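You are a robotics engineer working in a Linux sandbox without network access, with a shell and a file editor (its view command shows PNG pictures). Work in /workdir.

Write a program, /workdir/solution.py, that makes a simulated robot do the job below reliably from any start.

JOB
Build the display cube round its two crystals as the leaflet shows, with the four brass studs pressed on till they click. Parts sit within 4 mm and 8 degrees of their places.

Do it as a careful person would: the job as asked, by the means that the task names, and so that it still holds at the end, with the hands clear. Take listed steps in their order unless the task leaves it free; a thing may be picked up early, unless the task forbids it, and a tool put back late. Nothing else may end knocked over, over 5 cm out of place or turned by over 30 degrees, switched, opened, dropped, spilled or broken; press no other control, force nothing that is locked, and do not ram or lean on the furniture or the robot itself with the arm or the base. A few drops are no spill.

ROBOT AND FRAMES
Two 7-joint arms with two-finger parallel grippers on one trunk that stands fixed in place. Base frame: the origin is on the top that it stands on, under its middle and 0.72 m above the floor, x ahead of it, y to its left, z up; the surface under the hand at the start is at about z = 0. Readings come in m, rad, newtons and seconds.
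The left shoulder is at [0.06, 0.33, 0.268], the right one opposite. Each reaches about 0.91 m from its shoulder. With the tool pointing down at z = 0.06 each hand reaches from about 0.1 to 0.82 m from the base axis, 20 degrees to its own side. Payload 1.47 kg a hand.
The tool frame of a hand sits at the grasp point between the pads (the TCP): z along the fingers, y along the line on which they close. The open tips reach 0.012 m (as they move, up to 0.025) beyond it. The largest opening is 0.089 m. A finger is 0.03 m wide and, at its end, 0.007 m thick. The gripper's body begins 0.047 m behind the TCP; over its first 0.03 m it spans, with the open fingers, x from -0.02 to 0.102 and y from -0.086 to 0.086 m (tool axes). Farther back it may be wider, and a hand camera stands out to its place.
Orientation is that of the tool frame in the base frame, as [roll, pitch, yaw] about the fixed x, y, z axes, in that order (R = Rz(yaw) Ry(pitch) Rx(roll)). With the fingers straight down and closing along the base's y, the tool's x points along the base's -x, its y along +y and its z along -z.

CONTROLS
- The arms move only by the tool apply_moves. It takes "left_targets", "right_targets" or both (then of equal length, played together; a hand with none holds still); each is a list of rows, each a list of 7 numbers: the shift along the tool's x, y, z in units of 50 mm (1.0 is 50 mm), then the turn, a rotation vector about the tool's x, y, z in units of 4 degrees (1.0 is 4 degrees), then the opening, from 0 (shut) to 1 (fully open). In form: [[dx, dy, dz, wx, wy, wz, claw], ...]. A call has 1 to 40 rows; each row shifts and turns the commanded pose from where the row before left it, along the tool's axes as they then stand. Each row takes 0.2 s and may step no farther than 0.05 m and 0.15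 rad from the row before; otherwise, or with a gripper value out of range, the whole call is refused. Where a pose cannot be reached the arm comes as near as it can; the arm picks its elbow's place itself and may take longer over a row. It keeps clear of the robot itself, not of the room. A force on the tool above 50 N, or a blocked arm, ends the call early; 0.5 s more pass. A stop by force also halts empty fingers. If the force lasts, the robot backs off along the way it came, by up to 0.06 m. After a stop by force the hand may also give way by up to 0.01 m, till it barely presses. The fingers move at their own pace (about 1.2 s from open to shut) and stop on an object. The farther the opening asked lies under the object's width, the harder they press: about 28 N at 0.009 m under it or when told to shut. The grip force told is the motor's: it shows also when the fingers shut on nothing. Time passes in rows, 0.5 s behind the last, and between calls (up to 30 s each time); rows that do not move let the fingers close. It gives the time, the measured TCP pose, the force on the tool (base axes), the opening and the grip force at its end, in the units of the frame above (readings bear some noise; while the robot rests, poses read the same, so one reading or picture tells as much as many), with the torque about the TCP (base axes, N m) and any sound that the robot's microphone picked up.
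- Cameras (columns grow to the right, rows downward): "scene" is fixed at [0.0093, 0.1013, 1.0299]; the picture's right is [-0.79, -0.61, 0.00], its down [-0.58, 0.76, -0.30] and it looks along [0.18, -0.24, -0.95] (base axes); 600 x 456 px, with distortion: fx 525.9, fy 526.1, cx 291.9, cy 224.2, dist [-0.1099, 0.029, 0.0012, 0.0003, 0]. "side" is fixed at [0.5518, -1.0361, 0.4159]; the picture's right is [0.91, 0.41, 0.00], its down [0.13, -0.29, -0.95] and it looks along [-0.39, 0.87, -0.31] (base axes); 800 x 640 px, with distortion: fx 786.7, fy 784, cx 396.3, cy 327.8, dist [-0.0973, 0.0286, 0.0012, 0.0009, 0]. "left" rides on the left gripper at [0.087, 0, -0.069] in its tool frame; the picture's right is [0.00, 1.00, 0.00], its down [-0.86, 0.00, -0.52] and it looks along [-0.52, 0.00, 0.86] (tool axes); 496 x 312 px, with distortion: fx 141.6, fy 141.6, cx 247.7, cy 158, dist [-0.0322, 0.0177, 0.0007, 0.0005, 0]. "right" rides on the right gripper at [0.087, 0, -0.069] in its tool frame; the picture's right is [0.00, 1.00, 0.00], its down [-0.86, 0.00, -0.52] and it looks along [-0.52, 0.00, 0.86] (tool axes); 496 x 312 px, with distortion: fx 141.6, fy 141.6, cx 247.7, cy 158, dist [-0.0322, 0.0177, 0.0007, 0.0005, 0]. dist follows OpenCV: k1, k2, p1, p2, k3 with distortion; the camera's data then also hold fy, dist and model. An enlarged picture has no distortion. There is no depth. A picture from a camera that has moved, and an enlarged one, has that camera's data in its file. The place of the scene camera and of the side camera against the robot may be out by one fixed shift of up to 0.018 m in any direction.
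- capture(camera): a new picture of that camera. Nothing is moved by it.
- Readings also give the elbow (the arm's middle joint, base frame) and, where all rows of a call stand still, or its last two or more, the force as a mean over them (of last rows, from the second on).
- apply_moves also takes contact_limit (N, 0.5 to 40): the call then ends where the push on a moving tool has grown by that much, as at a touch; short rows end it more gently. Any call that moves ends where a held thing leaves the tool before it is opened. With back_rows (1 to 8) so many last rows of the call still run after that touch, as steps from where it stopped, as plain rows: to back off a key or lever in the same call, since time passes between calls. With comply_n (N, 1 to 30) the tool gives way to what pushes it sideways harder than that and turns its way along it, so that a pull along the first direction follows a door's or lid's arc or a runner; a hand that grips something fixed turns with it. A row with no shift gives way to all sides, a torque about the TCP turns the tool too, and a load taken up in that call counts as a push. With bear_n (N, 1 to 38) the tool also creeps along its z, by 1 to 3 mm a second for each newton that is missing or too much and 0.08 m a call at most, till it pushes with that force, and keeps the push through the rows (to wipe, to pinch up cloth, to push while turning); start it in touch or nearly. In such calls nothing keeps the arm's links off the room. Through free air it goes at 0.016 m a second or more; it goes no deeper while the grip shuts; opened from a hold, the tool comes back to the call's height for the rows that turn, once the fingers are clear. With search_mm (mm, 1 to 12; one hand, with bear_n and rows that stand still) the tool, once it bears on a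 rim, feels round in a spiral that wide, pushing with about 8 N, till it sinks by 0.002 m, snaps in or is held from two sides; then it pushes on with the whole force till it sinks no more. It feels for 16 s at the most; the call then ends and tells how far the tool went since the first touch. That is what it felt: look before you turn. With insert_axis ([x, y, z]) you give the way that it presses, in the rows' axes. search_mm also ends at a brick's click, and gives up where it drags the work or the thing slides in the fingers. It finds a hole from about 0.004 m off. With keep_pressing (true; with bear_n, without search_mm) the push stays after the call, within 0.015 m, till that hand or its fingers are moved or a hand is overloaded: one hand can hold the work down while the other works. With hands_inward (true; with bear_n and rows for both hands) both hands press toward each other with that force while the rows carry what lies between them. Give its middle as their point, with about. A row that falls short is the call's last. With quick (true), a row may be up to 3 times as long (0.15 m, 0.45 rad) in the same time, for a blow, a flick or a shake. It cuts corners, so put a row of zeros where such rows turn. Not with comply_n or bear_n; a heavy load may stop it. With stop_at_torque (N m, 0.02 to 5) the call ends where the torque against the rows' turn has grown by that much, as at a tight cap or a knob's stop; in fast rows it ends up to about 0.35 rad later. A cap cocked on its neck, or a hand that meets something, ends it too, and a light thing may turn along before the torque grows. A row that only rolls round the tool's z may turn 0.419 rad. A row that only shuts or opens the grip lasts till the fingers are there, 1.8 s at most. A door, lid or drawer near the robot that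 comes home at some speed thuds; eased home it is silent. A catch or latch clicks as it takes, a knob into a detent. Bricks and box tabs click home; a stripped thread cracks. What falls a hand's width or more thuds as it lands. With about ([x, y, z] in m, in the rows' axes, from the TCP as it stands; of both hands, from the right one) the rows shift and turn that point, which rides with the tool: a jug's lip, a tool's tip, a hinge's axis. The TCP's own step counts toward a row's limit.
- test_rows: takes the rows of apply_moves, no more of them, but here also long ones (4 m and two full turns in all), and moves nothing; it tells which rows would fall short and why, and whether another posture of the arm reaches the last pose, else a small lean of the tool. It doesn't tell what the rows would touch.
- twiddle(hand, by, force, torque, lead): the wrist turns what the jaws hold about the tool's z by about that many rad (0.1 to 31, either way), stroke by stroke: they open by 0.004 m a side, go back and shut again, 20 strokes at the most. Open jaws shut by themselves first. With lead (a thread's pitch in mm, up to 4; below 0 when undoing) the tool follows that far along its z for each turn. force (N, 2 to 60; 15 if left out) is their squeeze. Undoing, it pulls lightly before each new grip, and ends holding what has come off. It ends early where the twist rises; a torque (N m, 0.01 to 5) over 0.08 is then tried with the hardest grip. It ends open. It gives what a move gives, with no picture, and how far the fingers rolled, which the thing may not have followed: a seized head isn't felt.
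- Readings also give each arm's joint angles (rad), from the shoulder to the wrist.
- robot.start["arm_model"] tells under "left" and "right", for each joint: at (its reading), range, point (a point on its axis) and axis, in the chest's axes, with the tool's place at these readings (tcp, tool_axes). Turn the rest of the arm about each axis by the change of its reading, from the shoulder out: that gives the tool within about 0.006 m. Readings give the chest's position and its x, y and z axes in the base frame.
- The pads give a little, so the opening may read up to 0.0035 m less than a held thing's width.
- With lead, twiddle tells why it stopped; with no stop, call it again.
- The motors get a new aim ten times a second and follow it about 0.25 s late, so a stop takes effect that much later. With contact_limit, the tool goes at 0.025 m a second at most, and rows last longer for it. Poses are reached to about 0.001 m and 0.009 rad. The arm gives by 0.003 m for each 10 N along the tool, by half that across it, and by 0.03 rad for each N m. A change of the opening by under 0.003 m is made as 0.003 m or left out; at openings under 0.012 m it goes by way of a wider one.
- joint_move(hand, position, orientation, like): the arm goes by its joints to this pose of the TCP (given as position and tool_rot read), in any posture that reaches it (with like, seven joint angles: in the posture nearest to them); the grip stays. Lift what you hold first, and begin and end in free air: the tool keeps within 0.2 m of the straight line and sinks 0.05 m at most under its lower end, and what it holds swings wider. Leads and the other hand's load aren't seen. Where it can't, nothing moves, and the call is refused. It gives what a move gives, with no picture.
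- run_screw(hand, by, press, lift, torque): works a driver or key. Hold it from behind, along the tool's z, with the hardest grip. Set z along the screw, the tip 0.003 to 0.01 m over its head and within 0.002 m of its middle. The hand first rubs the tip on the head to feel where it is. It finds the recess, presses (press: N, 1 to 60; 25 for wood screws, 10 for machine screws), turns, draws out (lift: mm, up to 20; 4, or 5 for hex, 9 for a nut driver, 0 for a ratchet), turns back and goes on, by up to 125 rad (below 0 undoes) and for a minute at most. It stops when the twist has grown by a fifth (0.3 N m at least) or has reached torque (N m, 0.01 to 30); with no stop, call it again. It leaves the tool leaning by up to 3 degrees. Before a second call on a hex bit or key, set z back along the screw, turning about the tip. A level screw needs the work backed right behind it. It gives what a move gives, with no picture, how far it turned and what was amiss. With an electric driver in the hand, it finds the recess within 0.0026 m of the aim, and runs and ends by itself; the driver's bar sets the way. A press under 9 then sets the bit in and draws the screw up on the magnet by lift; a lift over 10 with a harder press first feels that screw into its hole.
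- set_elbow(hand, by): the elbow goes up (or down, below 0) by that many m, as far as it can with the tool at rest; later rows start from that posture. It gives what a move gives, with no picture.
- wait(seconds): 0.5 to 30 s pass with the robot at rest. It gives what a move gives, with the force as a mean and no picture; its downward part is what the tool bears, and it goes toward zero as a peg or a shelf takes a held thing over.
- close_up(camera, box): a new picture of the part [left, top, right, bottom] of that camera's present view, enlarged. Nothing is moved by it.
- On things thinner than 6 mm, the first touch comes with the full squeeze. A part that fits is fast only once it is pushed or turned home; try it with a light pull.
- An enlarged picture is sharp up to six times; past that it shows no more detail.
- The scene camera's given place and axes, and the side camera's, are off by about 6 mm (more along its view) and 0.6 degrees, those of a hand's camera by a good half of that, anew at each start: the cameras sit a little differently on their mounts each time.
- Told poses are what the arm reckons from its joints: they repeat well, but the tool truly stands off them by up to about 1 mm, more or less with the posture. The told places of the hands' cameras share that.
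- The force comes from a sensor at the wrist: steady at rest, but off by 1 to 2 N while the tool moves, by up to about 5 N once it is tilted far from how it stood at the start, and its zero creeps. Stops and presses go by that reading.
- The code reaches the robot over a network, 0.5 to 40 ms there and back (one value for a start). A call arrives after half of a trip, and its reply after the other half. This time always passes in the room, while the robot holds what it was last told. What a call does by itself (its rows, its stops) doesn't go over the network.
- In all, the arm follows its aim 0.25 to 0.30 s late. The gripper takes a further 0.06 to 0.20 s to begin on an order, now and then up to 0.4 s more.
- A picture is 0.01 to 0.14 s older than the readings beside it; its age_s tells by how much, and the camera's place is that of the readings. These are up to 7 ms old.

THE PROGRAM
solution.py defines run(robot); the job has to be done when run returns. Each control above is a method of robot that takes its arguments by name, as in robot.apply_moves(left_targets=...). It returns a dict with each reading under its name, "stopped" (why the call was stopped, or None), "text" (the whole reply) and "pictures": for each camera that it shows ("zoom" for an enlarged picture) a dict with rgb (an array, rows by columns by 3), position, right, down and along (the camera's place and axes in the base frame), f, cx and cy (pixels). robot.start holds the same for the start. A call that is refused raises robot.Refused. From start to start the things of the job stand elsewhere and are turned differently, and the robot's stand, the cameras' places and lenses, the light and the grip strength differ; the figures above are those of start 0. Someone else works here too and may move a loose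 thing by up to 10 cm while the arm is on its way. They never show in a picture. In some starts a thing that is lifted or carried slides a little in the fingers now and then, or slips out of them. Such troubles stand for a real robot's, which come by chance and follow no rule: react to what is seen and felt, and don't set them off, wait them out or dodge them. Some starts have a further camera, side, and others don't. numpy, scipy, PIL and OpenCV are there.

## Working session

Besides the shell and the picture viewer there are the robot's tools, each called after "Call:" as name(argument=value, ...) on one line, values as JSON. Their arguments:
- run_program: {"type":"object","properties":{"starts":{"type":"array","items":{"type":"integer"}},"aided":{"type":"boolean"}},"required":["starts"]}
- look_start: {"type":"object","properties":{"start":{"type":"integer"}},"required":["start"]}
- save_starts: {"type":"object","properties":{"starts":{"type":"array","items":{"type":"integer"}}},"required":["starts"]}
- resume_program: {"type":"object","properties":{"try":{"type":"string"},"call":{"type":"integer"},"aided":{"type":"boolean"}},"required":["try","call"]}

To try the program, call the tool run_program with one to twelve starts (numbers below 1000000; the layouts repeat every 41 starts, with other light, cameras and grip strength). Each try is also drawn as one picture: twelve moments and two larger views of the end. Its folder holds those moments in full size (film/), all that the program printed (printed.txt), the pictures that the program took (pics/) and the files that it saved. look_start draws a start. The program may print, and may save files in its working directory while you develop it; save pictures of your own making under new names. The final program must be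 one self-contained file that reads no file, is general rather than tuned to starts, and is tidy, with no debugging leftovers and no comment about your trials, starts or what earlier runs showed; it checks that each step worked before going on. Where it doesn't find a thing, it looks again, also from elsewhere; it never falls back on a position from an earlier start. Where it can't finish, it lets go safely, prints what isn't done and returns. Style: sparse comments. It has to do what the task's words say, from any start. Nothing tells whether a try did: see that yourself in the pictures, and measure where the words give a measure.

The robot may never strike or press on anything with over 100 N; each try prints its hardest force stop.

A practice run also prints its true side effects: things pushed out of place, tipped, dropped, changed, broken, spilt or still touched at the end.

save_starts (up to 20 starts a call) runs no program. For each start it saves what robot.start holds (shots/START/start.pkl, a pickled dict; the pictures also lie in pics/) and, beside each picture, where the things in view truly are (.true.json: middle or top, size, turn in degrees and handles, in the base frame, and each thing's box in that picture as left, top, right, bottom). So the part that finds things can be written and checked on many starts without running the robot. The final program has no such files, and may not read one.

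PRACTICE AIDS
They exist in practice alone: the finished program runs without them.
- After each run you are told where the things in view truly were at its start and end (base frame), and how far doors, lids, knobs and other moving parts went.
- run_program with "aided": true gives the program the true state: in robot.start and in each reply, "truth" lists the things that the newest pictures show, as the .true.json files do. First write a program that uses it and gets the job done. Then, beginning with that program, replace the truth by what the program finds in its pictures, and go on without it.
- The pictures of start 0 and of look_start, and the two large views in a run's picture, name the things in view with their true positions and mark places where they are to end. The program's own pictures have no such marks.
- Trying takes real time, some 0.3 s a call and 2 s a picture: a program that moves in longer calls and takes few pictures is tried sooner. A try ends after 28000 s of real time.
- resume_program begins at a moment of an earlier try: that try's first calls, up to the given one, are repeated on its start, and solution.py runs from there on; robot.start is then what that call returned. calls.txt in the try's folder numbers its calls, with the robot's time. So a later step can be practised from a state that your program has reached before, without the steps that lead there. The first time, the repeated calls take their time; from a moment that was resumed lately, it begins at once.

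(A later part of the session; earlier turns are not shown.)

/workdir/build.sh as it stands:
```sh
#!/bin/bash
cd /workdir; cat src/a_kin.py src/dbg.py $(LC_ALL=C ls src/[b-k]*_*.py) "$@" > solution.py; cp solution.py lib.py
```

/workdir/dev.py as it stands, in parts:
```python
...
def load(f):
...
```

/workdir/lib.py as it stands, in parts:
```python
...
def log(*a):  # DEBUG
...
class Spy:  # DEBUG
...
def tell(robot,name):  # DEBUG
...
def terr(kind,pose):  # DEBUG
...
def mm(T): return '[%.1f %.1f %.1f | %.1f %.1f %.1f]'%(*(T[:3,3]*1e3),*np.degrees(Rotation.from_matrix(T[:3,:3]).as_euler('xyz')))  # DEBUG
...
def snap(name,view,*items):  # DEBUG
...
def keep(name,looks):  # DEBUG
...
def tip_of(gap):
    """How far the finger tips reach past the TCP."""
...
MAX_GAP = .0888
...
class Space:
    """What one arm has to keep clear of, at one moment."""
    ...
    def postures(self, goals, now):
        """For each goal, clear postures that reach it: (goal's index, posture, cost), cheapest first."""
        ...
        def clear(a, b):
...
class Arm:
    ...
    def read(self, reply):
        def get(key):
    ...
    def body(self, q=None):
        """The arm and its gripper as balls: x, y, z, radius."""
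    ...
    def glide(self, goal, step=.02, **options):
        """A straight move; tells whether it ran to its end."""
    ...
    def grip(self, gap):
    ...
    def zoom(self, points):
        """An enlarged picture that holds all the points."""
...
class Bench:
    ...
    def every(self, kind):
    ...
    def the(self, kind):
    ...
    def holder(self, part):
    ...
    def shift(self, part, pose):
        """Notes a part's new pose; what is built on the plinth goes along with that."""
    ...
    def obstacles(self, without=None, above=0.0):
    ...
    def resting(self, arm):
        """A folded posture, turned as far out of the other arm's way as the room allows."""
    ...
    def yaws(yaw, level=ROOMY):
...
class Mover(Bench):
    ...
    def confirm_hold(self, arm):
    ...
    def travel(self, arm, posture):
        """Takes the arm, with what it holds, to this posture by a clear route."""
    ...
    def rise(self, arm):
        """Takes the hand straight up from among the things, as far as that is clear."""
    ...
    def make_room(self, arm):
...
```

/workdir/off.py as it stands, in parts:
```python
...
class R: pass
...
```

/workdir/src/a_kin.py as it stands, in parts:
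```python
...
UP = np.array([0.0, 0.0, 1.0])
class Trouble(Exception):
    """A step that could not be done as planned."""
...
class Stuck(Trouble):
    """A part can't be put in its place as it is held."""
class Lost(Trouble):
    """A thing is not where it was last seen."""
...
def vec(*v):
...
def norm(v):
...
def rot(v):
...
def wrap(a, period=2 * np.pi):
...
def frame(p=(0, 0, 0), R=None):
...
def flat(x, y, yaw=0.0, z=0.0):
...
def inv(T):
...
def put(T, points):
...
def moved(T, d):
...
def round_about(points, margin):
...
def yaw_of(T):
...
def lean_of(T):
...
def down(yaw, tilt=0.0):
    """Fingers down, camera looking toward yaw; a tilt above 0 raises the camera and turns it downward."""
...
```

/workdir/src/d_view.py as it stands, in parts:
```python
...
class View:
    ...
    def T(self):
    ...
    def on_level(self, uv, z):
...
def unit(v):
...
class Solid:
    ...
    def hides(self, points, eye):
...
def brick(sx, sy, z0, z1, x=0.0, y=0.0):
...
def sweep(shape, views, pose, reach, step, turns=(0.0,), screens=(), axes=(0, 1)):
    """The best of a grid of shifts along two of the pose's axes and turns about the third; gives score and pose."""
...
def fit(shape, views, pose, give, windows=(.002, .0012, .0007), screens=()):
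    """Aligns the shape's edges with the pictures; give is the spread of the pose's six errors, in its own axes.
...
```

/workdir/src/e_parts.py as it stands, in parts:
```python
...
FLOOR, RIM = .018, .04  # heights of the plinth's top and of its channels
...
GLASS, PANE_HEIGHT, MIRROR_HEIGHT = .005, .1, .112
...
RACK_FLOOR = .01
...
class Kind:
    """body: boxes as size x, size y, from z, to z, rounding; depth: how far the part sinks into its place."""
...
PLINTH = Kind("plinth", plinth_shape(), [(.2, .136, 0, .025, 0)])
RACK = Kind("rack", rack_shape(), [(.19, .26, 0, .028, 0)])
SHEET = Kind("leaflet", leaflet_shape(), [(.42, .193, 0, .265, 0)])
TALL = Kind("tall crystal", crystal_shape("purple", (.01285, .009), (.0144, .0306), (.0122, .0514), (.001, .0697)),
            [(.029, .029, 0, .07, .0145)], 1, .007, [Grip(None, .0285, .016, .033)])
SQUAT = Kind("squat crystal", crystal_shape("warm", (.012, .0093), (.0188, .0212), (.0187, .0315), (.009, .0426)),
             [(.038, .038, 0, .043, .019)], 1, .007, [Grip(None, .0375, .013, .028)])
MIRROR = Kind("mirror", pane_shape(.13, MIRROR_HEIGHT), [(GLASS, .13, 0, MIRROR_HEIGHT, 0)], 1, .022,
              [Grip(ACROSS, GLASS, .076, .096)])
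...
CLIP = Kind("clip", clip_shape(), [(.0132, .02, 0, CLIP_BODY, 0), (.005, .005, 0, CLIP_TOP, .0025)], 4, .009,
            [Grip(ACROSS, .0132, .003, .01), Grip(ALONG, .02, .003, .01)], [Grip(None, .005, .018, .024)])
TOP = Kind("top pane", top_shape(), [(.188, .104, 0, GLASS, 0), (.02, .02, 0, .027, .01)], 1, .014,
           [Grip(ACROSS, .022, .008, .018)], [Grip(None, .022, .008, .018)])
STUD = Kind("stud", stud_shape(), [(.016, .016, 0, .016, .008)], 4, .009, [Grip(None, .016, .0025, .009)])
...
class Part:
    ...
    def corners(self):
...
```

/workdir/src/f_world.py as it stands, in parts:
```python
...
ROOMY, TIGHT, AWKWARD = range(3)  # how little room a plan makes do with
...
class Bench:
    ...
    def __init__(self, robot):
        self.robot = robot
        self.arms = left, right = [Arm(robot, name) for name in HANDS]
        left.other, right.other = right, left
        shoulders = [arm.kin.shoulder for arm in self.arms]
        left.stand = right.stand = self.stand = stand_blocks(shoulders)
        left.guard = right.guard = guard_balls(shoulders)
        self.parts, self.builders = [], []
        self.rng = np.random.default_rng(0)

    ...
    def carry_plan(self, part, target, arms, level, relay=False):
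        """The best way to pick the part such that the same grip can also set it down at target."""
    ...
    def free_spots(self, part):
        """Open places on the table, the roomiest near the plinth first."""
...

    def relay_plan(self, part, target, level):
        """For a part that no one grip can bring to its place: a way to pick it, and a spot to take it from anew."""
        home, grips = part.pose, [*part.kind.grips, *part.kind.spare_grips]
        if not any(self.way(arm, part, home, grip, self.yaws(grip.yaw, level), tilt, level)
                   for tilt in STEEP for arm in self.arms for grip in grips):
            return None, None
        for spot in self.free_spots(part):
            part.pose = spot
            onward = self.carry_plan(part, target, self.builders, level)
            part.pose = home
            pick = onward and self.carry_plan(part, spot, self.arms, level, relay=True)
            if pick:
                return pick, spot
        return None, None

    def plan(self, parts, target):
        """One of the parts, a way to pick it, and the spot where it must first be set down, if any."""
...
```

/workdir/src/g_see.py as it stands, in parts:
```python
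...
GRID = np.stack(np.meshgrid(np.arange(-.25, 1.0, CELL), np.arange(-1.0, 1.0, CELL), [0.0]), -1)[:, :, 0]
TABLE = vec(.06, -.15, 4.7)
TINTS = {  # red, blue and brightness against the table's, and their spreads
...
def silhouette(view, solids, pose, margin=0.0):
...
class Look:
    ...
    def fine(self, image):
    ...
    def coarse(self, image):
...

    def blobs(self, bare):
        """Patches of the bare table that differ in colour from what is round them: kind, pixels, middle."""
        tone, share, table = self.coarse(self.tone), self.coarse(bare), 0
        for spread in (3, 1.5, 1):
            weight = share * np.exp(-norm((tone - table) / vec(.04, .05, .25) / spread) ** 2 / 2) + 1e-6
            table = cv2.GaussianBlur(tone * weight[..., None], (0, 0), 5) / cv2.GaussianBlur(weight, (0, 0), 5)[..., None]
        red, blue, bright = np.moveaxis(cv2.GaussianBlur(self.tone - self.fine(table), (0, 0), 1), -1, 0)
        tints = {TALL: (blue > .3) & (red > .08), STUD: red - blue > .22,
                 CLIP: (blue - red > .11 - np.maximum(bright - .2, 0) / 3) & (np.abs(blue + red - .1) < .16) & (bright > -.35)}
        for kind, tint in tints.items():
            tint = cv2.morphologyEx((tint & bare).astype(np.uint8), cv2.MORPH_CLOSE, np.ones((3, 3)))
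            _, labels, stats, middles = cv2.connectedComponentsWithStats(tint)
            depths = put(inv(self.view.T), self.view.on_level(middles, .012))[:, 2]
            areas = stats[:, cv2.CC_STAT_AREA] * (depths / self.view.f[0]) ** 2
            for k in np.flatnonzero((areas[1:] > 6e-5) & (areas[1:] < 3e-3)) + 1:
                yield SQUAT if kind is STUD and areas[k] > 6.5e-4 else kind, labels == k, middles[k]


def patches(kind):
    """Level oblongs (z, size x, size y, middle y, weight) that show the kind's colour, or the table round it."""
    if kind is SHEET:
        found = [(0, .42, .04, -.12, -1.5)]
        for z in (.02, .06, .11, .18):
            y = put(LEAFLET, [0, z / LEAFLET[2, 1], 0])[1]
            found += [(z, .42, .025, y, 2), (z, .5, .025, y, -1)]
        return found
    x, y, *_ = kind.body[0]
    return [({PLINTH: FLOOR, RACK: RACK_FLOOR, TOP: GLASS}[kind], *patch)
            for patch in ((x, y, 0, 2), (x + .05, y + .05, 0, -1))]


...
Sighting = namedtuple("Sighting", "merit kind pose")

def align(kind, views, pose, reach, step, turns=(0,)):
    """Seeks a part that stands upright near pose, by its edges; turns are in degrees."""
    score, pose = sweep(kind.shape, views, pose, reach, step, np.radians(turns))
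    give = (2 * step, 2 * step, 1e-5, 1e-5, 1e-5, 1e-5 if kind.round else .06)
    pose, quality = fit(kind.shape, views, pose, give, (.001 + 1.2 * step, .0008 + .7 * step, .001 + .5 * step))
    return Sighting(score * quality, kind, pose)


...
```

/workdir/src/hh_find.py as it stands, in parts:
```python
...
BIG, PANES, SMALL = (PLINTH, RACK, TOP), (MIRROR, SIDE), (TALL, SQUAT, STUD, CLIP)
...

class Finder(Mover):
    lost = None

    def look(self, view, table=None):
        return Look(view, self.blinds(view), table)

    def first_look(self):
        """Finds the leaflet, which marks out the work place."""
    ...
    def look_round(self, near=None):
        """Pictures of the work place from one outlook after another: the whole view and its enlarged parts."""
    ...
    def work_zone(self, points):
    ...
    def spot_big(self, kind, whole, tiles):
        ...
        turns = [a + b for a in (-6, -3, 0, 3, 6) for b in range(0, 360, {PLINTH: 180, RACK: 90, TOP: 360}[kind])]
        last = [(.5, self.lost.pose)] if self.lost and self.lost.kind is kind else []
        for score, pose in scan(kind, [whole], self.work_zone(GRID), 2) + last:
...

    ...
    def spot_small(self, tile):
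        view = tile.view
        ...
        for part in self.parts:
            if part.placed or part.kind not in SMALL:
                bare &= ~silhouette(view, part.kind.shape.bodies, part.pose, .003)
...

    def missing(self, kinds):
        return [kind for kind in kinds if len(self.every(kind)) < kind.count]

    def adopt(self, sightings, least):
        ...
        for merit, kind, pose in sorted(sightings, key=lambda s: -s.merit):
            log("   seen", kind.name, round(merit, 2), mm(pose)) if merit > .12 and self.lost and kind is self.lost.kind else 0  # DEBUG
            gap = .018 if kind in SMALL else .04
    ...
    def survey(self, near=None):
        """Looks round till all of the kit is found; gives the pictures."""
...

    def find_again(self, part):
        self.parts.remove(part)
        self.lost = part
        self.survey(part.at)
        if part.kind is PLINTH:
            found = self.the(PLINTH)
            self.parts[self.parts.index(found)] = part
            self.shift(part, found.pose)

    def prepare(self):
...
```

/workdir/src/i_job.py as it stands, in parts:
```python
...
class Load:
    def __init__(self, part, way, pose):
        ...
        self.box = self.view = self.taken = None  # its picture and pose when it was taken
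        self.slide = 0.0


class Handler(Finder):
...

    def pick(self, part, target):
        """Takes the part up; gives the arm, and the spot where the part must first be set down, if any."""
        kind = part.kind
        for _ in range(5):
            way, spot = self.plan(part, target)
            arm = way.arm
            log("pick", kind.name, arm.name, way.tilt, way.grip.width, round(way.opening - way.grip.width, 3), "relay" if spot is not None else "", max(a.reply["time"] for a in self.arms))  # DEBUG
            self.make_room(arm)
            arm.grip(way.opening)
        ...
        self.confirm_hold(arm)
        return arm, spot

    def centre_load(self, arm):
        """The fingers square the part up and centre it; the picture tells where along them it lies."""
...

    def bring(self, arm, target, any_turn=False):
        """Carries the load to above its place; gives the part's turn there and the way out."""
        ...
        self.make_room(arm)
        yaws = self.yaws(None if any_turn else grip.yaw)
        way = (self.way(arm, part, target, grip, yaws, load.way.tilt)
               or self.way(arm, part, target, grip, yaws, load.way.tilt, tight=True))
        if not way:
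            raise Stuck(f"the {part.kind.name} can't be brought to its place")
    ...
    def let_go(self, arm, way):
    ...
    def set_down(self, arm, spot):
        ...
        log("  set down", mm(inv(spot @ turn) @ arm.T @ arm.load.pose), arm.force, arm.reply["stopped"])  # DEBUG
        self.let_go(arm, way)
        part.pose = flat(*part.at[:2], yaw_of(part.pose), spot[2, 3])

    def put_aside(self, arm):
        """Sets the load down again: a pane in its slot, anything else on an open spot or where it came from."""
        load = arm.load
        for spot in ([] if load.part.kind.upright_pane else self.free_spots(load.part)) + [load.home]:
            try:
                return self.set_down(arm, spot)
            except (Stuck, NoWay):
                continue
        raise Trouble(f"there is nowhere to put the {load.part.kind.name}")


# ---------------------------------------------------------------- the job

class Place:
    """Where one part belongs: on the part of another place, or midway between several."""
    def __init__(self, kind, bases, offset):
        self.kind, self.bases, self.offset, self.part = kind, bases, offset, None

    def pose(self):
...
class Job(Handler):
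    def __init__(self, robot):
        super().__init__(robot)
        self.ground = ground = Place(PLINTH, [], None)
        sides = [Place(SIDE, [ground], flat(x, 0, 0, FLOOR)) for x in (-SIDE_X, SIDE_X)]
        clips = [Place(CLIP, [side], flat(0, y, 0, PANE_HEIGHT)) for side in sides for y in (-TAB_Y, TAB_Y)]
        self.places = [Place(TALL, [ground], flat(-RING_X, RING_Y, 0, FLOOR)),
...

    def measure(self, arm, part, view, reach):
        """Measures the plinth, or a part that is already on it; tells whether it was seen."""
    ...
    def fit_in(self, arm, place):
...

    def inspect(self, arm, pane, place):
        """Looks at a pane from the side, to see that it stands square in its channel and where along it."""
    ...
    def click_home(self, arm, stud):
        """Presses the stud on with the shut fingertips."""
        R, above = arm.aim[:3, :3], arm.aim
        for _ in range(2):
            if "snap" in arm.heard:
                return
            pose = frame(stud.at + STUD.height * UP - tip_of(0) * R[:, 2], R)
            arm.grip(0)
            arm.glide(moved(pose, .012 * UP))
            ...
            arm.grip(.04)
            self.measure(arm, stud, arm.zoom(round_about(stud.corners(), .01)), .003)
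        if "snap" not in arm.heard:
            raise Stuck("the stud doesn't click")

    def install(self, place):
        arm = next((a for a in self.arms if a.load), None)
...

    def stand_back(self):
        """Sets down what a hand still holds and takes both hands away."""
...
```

```bash
cd /workdir && python - <<'E'
def sub(f,a,b):
    s=open(f).read(); assert s.count(a)==1,(f,a,s.count(a)); open(f,'w').write(s.replace(a,b))
G='src/g_see.py'
sub(G,'''        """Patches of the bare table that differ in colour from what is round them: kind, pixels, middle."""
        tone, share, table = self.coarse(self.tone), self.coarse(bare), 0
''','''        """Patches of a bare surface at height z that differ in colour from what is round them: kind, pixels, middle."""
        tone, share, table = self.coarse(self.tone), self.coarse(bare), np.median(self.tone[bare], 0) if z else 0
''')
sub(G,'def blobs(self, bare):','def blobs(self, bare, z=0.0):')
sub(G,'self.view.on_level(middles, .012))','self.view.on_level(middles, z + .012))')
sub(G,'''def align(kind, views, pose, reach, step, turns=(0,)):
    """Seeks a part that stands upright near pose, by its edges; turns are in degrees."""
    score, pose = sweep(kind.shape, views, pose, reach, step, np.radians(turns))
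    give = (2 * step, 2 * step, 1e-5, 1e-5, 1e-5, 1e-5 if kind.round else .06)
    pose, quality = fit(kind.shape, views, pose, give, (.001 + 1.2 * step, .0008 + .7 * step, .001 + .5 * step))
    return Sighting(score * quality, kind, pose)
''','''def align(kind, views, pose, reach, step, turns=None, screens=()):
    """Seeks a part near pose by its edges; turns are in degrees, and all round if left out."""
    if turns is None:
        turns = [0] if kind.round else np.arange(0, 360, min(80 * step / kind.radius, 15))
    score, pose = sweep(kind.shape, views, pose, reach, step, np.radians(turns), screens)
    give = (2 * step, 2 * step, 1e-5, 1e-5, 1e-5, 1e-5 if kind.round else .06)
    windows = (.001 + 1.2 * step, .0008 + .7 * step, .001 + .5 * step)
    pose, quality = fit(kind.shape, views, pose, give, windows, screens)
    return Sighting(score * quality, kind, pose)
''')
F='src/hh_find.py'
sub(F,'''    def missing(self, kinds):''','''    def spot_fallen(self, kind, tile):
        """Where this kind may lie, any way up: on the table or on one of the big parts."""
        view = tile.view
        for under in [None] + [p for p in self.parts if p.kind in BIG and not self.holder(p)]:
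            if under is None:
                z, bare = 0.0, tile.fine(self.work_zone(tile.ground)) > .5
                covers = [(p.kind.shape.bodies, p.pose) for p in self.parts]
            else:
                z = under.at[2] + SURFACE[under.kind]
                bare = silhouette(view, [brick(*under.kind.body[0][:2], SURFACE[under.kind], z - under.at[2] + .015)], under.pose)
                covers = [(p.kind.shape.solids[:-1] if p.kind in BIG else p.kind.shape.solids, p.pose) for p in self.parts]
            for solids, pose in covers:
                bare &= ~silhouette(view, solids, pose, .002)
            bare &= view.open
            for tint, blob, middle in tile.blobs(bare, z) if bare.sum() > 400 else ():
                if tint is kind or {tint, kind} == {STUD, SQUAT}:
                    for form in kind.forms:
                        at = view.on_level(middle, z + form.height / 2)[0]
                        seen = align(form, [view], flat(*at[:2], 0, z), .008, .002)
                        shape = silhouette(view, form.shape.solids, seen.pose)
                        yield seen._replace(merit=seen.merit * shape[blob].mean() * min(4 * blob[shape].mean(), 1))

    def screens(self, without=None):
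        return [(s, p.pose) for p in self.parts if p.placed and p is not without for s in p.kind.shape.solids] + [
            (s, a.T @ a.load.pose) for a in self.arms if a.load and a.load.part is not without
            for s in a.load.part.kind.shape.solids]

    def close_views(self, at, radius):
        """Enlarged pictures of a spot from two sides."""
        goals = [frame(at - R @ vec(0, 0, .075 + radius + rise), R) for rise in (0, .05, .11, .17)
                 for tilt in (.1, .45, -.2) for R in [down(yaw, tilt) for yaw in self.yaws(None)]]
        views, screens = [], self.screens()
        for arm in sorted(self.builders, key=lambda a: norm(a.T[:3, 3] - at)):
            eyes = np.array([put(goal, arm.eye[:3, 3]) for goal in goals])
            usable = np.array([not any(s.hides(put(inv(T), [at]), put(inv(T), eye)) for s, T in screens) for eye in eyes])
            space = Space(arm, self.obstacles(), MAX_GAP, margin=.012, other=self.resting(arm.other))
            while len(views) < 2:
                for view in views:
                    usable &= norm(unit(eyes - at) - unit(view.T[:3, 3] - at)) > .55
                found = [(cost + .012 * i, q) for i, q, cost in space.postures(goals, arm.q) if usable[i]]
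                if not found:
                    break
                self.make_room(arm)
                arm.grip(MAX_GAP)
                self.travel(arm, min(found, key=lambda f: f[0])[1])
                views.append(arm.zoom(round_about([at], radius + .025)))
        return views

    def examine(self, kind, pose):
        """Looks closely for a part that rests near pose, any way up; gives it, or None."""
        views, screens = self.close_views(pose[:3, 3] + kind.height / 3 * UP, kind.radius), self.screens()
        if kind is TOP:
            found = [align(TOP, views, moved(pose, rise * UP), .03, .003, range(-20, 21, 2), screens) for rise in (0, .007, .014)]
            start = max(found, key=lambda s: s.merit).pose
            pose, quality = fit(TOP.shape, views, start, (.004, .004, .004, .08, .08, .04), (.006, .004, .002, .001), screens)
            found = [Sighting(quality - .2, TOP, pose)]
        else:
            found = [align(form, views, pose, .015, .001 + .03 * form.radius, screens=screens) for form in kind.forms]
        merit, form, pose = max(found, key=lambda s: s.merit)
        log("  examine", kind.name, [(round(np.degrees(s.kind.lean)), round(s.merit, 2)) for s in found], mm(pose), terr(form, pose))  # DEBUG
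        [snap("examine " + kind.name, view, (form.shape, pose)) for view in views]  # DEBUG
        if merit > .3 and all(norm(pose[:3, 3] - p.at) > .012 for p in self.every(kind)):
            return Part(form, pose)
        return None

    def search(self, kind, near):
        """Looks round for a small part that has been moved or has fallen."""
        tried = [p.at for p in self.parts if p.kind.base in SMALL]
        for _, tiles in self.look_round(near):
            keep("look_%d" % max(a.reply["time"] for a in self.arms), [_, *tiles])  # DEBUG
            for merit, form, pose in sorted((s for t in tiles for s in self.spot_fallen(kind, t)), key=lambda s: -s.merit):
                if merit > .2 and all(norm(pose[:3, 3] - at) > .016 for at in tried):
                    log("  guess", round(merit, 2), round(np.degrees(form.lean)), mm(pose), terr(form, pose))  # DEBUG
                    tried.append(pose[:3, 3])
                    part = self.examine(kind, pose)
                    if part:
                        return part
        raise Trouble(f"can't find the {kind.name}")

    def missing(self, kinds):''')
sub(F,'''    def find_again(self, part):
        self.parts.remove(part)
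        self.lost = part
        self.survey(part.at)
        if part.kind is PLINTH:
            found = self.the(PLINTH)
            self.parts[self.parts.index(found)] = part
            self.shift(part, found.pose)
''','''    def find_again(self, hints):
        """Finds the lost part, trying these poses first."""
        part, kind = self.lost, self.lost.kind.base
        self.parts = [p for p in self.parts if p is not part]
        found = next(filter(None, (self.examine(kind, pose) for pose in hints)), None)
        if found or kind in SMALL:
            self.parts.append(found or self.search(kind, part.at))
        else:
            self.survey(part.at)
        if kind is PLINTH:
            found = self.the(PLINTH)
            self.parts[self.parts.index(found)] = part
            self.shift(part, found.pose)
        self.lost = None
''')
sub(F,'''            if part.placed or part.kind not in SMALL:''','''            if part.placed or part.kind.base not in SMALL:''')
sub(G,'''    return [({PLINTH: FLOOR, RACK: RACK_FLOOR, TOP: GLASS}[kind], *patch)
            for patch in ((x, y, 0, 2), (x + .05, y + .05, 0, -1))]''','''    return [(SURFACE[kind], *patch) for patch in ((x, y, 0, 2), (x + .05, y + .05, 0, -1))]''')
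sub(G,'''TABLE = vec(''','''SURFACE = {PLINTH: FLOOR, RACK: RACK_FLOOR, TOP: GLASS}
TABLE = vec(''')
E
grep -n "screens(" src/i_job.py
```

```text
182:    def screens(self, arm, without=None):
190:        kind, screens, windows = part.kind, self.screens(arm, part), (.0015, .001, .0007)
273:        view, shape, screens = arm.zoom(round_about(pane.corners(), .015)), pane.kind.shape, self.screens(arm)
```

```bash
cd /workdir && python - <<'E'
def sub(f,a,b):
    s=open(f).read(); assert s.count(a)==1,(f,a,s.count(a)); open(f,'w').write(s.replace(a,b))
F='src/hh_find.py'
sub(F,'''                bare = silhouette(view, [brick(*under.kind.body[0][:2], SURFACE[under.kind], z - under.at[2] + .015)], under.pose)
                covers = [(p.kind.shape.solids[:-1] if p.kind in BIG else p.kind.shape.solids, p.pose) for p in self.parts]
''','''                bare = silhouette(view, [brick(*under.kind.body[0][:2], 0, .015)], moved(under.pose, SURFACE[under.kind] * UP))
                covers = [([s for s in p.kind.shape.solids if s.rings[..., 2].max() > SURFACE.get(p.kind, 0)], p.pose)
                          for p in self.parts]
''')
sub(F,'''    def close_views(self, at, radius):
        """Enlarged pictures of a spot from two sides."""
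        goals = [frame(at - R @ vec(0, 0, .075 + radius + rise), R) for rise in (0, .05, .11, .17)
''','''    def close_views(self, kind, pose):
        """Enlarged pictures, from two sides, of where such a part may be."""
        points = round_about(put(pose, kind.shape.corners), .025)
        at, back = points.mean(0), .075 + max(kind.radius, kind.height / 2)
        goals = [frame(at - R @ vec(0, 0, back + rise), R) for rise in (0, .05, .11, .17)
''')
sub(F,'views.append(arm.zoom(round_about([at], radius + .025)))','views.append(arm.zoom(points))')
sub(F,'self.close_views(pose[:3, 3] + kind.height / 3 * UP, kind.radius), self.screens()','self.close_views(kind, pose), self.screens()')
sub(F,'''            found = [align(form, views, pose, .015, .001 + .03 * form.radius, screens=screens) for form in kind.forms]
''','''            turns = None if kind in SMALL else [0]
            found = [align(form, views, pose, .015, min(.001 + .03 * form.radius, .002), turns, screens) for form in kind.forms]
''')
sub(F,'''        """Finds the lost part, trying these poses first."""
        part, kind = self.lost, self.lost.kind.base
        self.parts = [p for p in self.parts if p is not part]
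''','''        """Finds the first of the lost parts, trying these poses before looking round."""
        part, kind = self.lost[0], self.lost[0].kind.base
        self.parts = [p for p in self.parts if p is not part]
        for arm in self.arms:
            self.rise(arm)
''')
sub(F,'''        self.lost = None
''','''        del self.lost[0]
''')
sub(F,'''class Finder(Mover):
    lost = None

''','''class Finder(Mover):
''')
sub(F,'last = [(.5, self.lost.pose)] if self.lost and self.lost.kind is kind else []','last = [(.5, p.pose) for p in self.lost if p.kind is kind]')
sub(F,'if merit > .12 and self.lost and kind is self.lost.kind else 0','if merit > .12 and self.lost and kind is self.lost[0].kind else 0')
sub('src/f_world.py','self.parts, self.builders = [], []','self.parts, self.lost, self.builders = [], [], []')
sub('src/f_world.py','''        home, grips = part.pose, [*part.kind.grips, *part.kind.spare_grips]
        if not any(self.way(arm, part, home, grip, self.yaws(grip.yaw, level), tilt, level)
                   for tilt in STEEP for arm in self.arms for grip in grips):
            return None, None
        for spot in self.free_spots(part):
''','''        home = part.pose
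        for spot in self.free_spots(part) if self.in_reach(part, level) else ():
''')
sub('src/f_world.py','''    def relay_plan(''','''    def in_reach(self, part, level):
        return any(self.way(arm, part, part.pose, grip, self.yaws(grip.yaw, level), tilt, level)
                   for tilt in STEEP for arm in self.arms for grip in [*part.kind.grips, *part.kind.spare_grips])

    def relay_plan(''')
s=open('src/f_world.py').read()
s+='''
    def shift_plan(self, part, spots):
        """The part, a way to pick it, and one of the spots to take it to."""
        for level in (ROOMY, TIGHT, AWKWARD):
            for spot in spots:
                pick = self.carry_plan(part, spot, self.arms, level, relay=True)
                if pick:
                    return part, pick, spot
        raise Trouble(f"no hand can take the {part.kind.name}")

    def turn_plan(self, part):
        """A way to pick a fallen part, and a spot and tilt of the hand at which it will be nearer to upright."""
        (grip,), spots = part.kind.grips, self.free_spots(part)
        low, high = 0 if grip.corner else -.42, 1.15
        for less in (0, .15, .3, .6, 1.1):
            turn = min(part.kind.lean, high - low - less)
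            for level, arm in [(level, arm) for level in (ROOMY, TIGHT, AWKWARD) for arm in self.builders]:
                for yaw, start, end in ((0, low + less, low + less + turn), (np.pi, high - less, high - less - turn),
                                        (0, low, low + turn)):
                    pick = self.way(arm, part, part.pose, grip, self.yaws(None, level) if part.kind.round else [yaw], start, level)
                    for spot in spots if pick else ():
                        if self.way(arm, part, spot, grip, self.yaws(None), end):
                            return part, pick, spot, end
        raise Trouble(f"no hand can take the fallen {part.kind.name}")
'''
open('src/f_world.py','w').write(s)

J='src/i_job.py'
sub(J,'''        self.slide = 0.0
''','''        self.slide, self.fits = 0.0, False
''')
sub(J,'''    def pick(self, part, target):
        """Takes the part up; gives the arm, and the spot where the part must first be set down, if any."""
        kind = part.kind
        for _ in range(5):
            way, spot = self.plan(part, target)
            arm = way.arm
            log("pick", kind.name, arm.name, way.tilt, way.grip.width, round(way.opening - way.grip.width, 3), "relay" if spot is not None else "", max(a.reply["time"] for a in self.arms))  # DEBUG
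''','''    def pick(self, parts, plan):
        """Takes up one of the parts as plan says; gives the arm and the rest of the plan."""
        for _ in range(5):
            part, way, *onward = plan(parts)
            parts, kind, arm = [part], part.kind, way.arm
            log("pick", kind.name, round(np.degrees(kind.lean)), arm.name, way.tilt, way.grip.width, round(way.opening - way.grip.width, 3), "relay" if onward[0] is not None else "", onward[1:], max(a.reply["time"] for a in self.arms))  # DEBUG
''')
sub(J,'''        return arm, spot

''','''        return arm, *onward

''')
sub(J,'''    def bring(self, arm, target, any_turn=False):''','''    def bring(self, arm, target, any_turn=False, tilt=None):''')
sub(J,'''        yaws = self.yaws(None if any_turn else grip.yaw)
        way = (self.way(arm, part, target, grip, yaws, load.way.tilt)
               or self.way(arm, part, target, grip, yaws, load.way.tilt, tight=True))
''','''        yaws, tilt = self.yaws(None if any_turn else grip.yaw), load.way.tilt if tilt is None else tilt
        way = self.way(arm, part, target, grip, yaws, tilt) or self.way(arm, part, target, grip, yaws, tilt, TIGHT)
''')
sub(J,'''    def put_aside(self, arm):''','''    def stand_up(self, part):
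        """Turns a fallen part toward upright, about the line on which the fingers close, and sets it down."""
        arm, spot, tilt = self.pick([part], lambda _: self.turn_plan(part))
        _, way = self.bring(arm, spot, True, tilt)
        self.confirm_hold(arm)
        goal = spot @ way.tool
        goal = moved(goal, -put(goal @ arm.load.pose, part.kind.shape.corners)[:, 2].min() * UP)
        arm.glide(moved(goal, .012 * UP), contact_limit=6)
        arm.glide(moved(goal, -.005 * UP), step=.001, contact_limit=3)
        log("  stood", mm(inv(goal) @ arm.T), arm.force, arm.reply["stopped"])  # DEBUG
        snap("stood", arm.view(arm.load.box), (part.kind.shape, arm.T @ arm.load.pose))  # DEBUG
        self.let_go(arm, way)
        part.pose = flat(*part.at[:2])
        raise Lost(part)

    def put_aside(self, arm):''')
s=open(J).read()
i,j=s.index('    def screens(self, arm'),s.index('    def measure(')
s=s[:i]+s[j:]
s=s.replace('self.screens(arm, part)','self.screens(part)').replace('self.screens(arm)','self.screens()')
s=s.replace('''        self.kind, self.bases, self.offset, self.part = kind, bases, offset, None
''','''        self.kind, self.bases, self.offset = kind, bases, offset
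        self.part, self.clicked = None, False

    def holds(self, part):
        off = inv(self.pose()) @ part.pose
        square = self.kind.round or abs(wrap(yaw_of(off), np.pi)) < .12
        return part.kind is self.kind and norm(off[:2, 3]) < .004 and abs(off[2, 3]) < .004 and lean_of(off) < .04 and square
''')
i,j=s.index('''        self.let_go(arm, way)
        part.pose = moved(part.pose, (place'''),s.index('    def inspect(')
s=s[:i]+'''        self.let_go(arm, way)
        part.pose = moved(part.pose, (place.pose()[2, 3] - part.at[2]) * UP)
        place.clicked = "snap" in arm.heard
        if not self.measure(arm, part, arm.zoom(round_about(part.corners(), .01)), .003) and not kind.upright_pane:
            raise Lost(part)
        self.finish(arm, part, place)

    def finish(self, arm, part, place):
        if part.kind.upright_pane:
            self.inspect(arm, part, place)
        if part.kind is STUD and not place.clicked:
            self.click_home(arm, part)
        part.placed, place.part = True, part

'''+s[j:]
s=s.replace('''        R, above = arm.aim[:3, :3], arm.aim
        for _ in range(2):
            if "snap" in arm.heard:
                return
            pose = frame(stud.at + STUD.height * UP - tip_of(0) * R[:, 2], R)
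''','''        R, above, arm.heard = arm.aim[:3, :3], arm.aim, ""
        lowest = vec(-.0135 * np.sign(R[2, 0]) * (abs(R[2, 0]) > .1), 0, tip_of(0))
        for _ in range(2):
            pose = frame(stud.at + STUD.height * UP - R @ lowest, R)
''').replace('''            self.measure(arm, stud, arm.zoom(round_about(stud.corners(), .01)), .003)
        if "snap" not in arm.heard:
            raise Stuck("the stud doesn't click")
''','''            self.measure(arm, stud, arm.zoom(round_about(stud.corners(), .01)), .003)
            if "snap" in arm.heard:
                return
        raise Stuck("the stud doesn't click")
''')
i,j=s.index('    def install('),s.index('    def stand_back(')
s=s[:i]+'''    def fetch(self, place):
        """Takes up a part for this place, or does what has to come before that."""
        target = place.pose()
        loose = sorted((p for p in self.every(place.kind) if not p.placed), key=lambda p: norm(p.at - target[:3, 3]))
        fallen = [p for p in loose if p.kind.lean]
        if place.holds(loose[0]) and loose[0] is not self.unseated:
            _, way, _ = self.plan(loose[:1], target)
            self.make_room(way.arm)
            self.travel(way.arm, way.posture)
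            self.finish(way.arm, loose[0], place)
        elif fallen:
            self.stand_up(fallen[0])
        else:
            arm, spot = self.pick(loose, lambda parts: self.plan(parts, target))
            arm.load.fits = spot is None
            if spot is not None:
                self.set_down(arm, spot)

    def clear_site(self):
        """Moves a small part that the walls would put out of reach to an open spot; tells whether there was one."""
        for part in self.every(CLIP) + self.every(STUD):
            self.parts.append(Part(CUBE, self.the(PLINTH).pose))
            shut_in, spots = not self.in_reach(part, TIGHT), self.free_spots(part)
            self.parts.pop()
            if shut_in and self.in_reach(part, TIGHT):
                self.set_down(*self.pick([part], lambda _: self.shift_plan(part, spots)))
                return True
        return False

    def hints(self, part, place):
        """Where a part that has just been lost is likely to be."""
        near = part.kind is place.kind and norm((part.at - place.pose()[:3, 3])[:2]) < .03
        return [place.pose()] if near else [part.pose] if part.kind.base in SMALL else []

    def step(self, place):
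        arm = next((a for a in self.arms if a.load), None)
        if self.lost and (arm is None or self.lost[0].kind is PLINTH):
            self.find_again(self.hints(self.lost[0], place))
        elif arm and (self.lost or not arm.load.fits):
            self.put_aside(arm)
        elif arm:
            self.fit_in(arm, place)
        elif not (place.kind is MIRROR and self.clear_site()):
            self.fetch(place)

    def build(self):
        self.prepare()
        self.ground.part = self.the(PLINTH)
        for place in self.places:
            for _ in range(24):
                try:
                    self.step(place)
                except Lost as trouble:
                    log("LOST", trouble)  # DEBUG
                    tell(self.robot, trouble.part.kind.name)  # DEBUG
                    self.lost += [trouble.part] * (trouble.part not in self.lost)
                except Stuck as trouble:
                    log("TROUBLE", trouble)  # DEBUG
                    self.unseated = min(self.every(place.kind), key=lambda p: norm(p.at - place.pose()[:3, 3]))
                    for arm in self.arms:
                        if arm.load:
                            arm.load.fits = False
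                except NoWay as trouble:
                    log("TROUBLE", trouble)  # DEBUG
                if place.part:
                    break
            else:
                raise Trouble(f"the {place.kind.name} doesn't get to its place")

'''+s[j:]
s=s.replace('''        self.ground = ground = Place(PLINTH, [], None)
''','''        self.ground = ground = Place(PLINTH, [], None)
        self.unseated = None
''')
open(J,'w').write(s)
sub('src/e_parts.py','''RACK = Kind(''','''CUBE = Kind("cube", PLINTH.shape, [(.188, .124, 0, .16, 0)])
RACK = Kind(''')
E
cat > src/t9.py <<'E'


def run(robot):
    robot = Spy(robot)
    job = Job(robot)
    job.prepare()
    job.ground.part = job.the(PLINTH)
    for kind, z in ((STUD, .1), (CLIP, .14), (SQUAT, .09), (TALL, .08), (STUD, .15), (CLIP, .1)):
        try:
            part = max(job.every(kind), key=lambda p: p.at[0] - abs(p.at[0] - .3) * 2)
            log("=== drop", kind.name)
            arm, spot = job.pick([part], lambda _: job.shift_plan(part, job.free_spots(part)))
            job.bring(arm, spot, True)
            g = moved(arm.T @ frame(R=rot([.3, .4, 0])), (z - arm.T[2, 3]) * UP)
            arm.glide(g)
            arm.grip(.06)
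            arm.load = None
            part.pose = flat(*arm.T[:2, 3])
            robot.wait(seconds=2)
            for _ in range(5):
                tell(robot, kind.name)
                job.lost.append(part)
                job.find_again([part.pose])
                part = job.parts[-1]
                if not part.kind.lean:
                    break
                try:
                    job.stand_up(part)
                except Lost as e:
                    pass
        except Trouble as e:
            log("TROUBLE", e)
            job.lost.clear()
    job.stand_back()
E
./build.sh src/t9.py; python -c "import lib"; python off.py 1 10
```

```text
1 [8, 8] tL s*R-0.35 mL-0.25 sL0.5 sL0.5 cL-0.2 cR cL c*L-0.35 tL sL-0.2 sL s*L-0.35 st:FAIL[0.072 0.018] 12s
10 [8, 8] tL sL mL sR sR cL cR c*pL c*R0.8 tL sL sR s*L-0.35 s*!L-0.65 12s
```

Call:
run_program(starts=[9], aided=true)

```text
start 9: the program ran to its end; ended at 779 s after 542 calls; force stops 0; side effects: none; picture: runs/024_start9/film.png
truly, at the start (base frame, m): cube plinth middle [0.238, 0.017, 0.02], turned -95.0 degrees; tall crystal middle [0.308, -0.18, 0.035], turned -137.0 degrees; squat crystal middle [0.44, -0.045, 0.022], turned -58.0 degrees; mirror pane middle [0.364, 0.263, 0.066], turned -102.0 degrees; side pane middle [0.225, 0.332, 0.065], turned -102.0 degrees; side pane middle [0.209, 0.254, 0.065], turned -102.0 degrees; chrome clip middle [0.355, -0.063, 0.015], turned 43.0 degrees; chrome clip middle [0.432, -0.218, 0.015], turned -113.0 degrees; chrome clip middle [0.189, -0.116, 0.015], turned 51.0 degrees; chrome clip middle [0.345, -0.106, 0.015], turned 134.0 degrees; top pane middle [0.312, -0.339, 0.014], turned -68.0 degrees; brass stud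 middle [0.428, -0.113, 0.008], turned -49.0 degrees; brass stud middle [0.199, -0.376, 0.008], turned -76.0 degrees; brass stud middle [0.353, 0.025, 0.008], turned -156.0 degrees; brass stud middle [0.452, 0.014, 0.008], turned 49.0 degrees; display cube leaflet middle [0.587, -0.013, 0.133], turned -89.0 degrees
truly, at the end (base frame, m): cube plinth middle [0.238, 0.017, 0.02], turned -95.0 degrees; tall crystal middle [0.292, -0.167, 0.035], turned -118.0 degrees; squat crystal middle [0.21, -0.481, 0.018], turned -13.0 degrees; mirror pane middle [0.364, 0.263, 0.066], turned -102.0 degrees; side pane middle [0.225, 0.332, 0.065], turned -102.0 degrees; side pane middle [0.209, 0.254, 0.065], turned -102.0 degrees; chrome clip middle [0.376, -0.055, 0.015], turned -90.0 degrees; chrome clip middle [0.432, -0.218, 0.015], turned -113.0 degrees; chrome clip middle [0.189, -0.116, 0.015], turned 51.0 degrees; chrome clip middle [0.109, -0.158, 0.015], turned 150.0 degrees; top pane middle [0.312, -0.339, 0.014], turned -68.0 degrees; brass stud middle [0.428, -0.113, 0.008], turned -49.0 degrees; brass stud middle [0.199, -0.376, 0.008], turned -76.0 degrees; brass stud middle [0.391, 0.07, 0.008], turned 107.0 degrees; brass stud middle [0.452, 0.014, 0.008], turned 49.0 degrees; short branch middle [0.232, -0.768, 0.037], turned 90.0 degrees
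```

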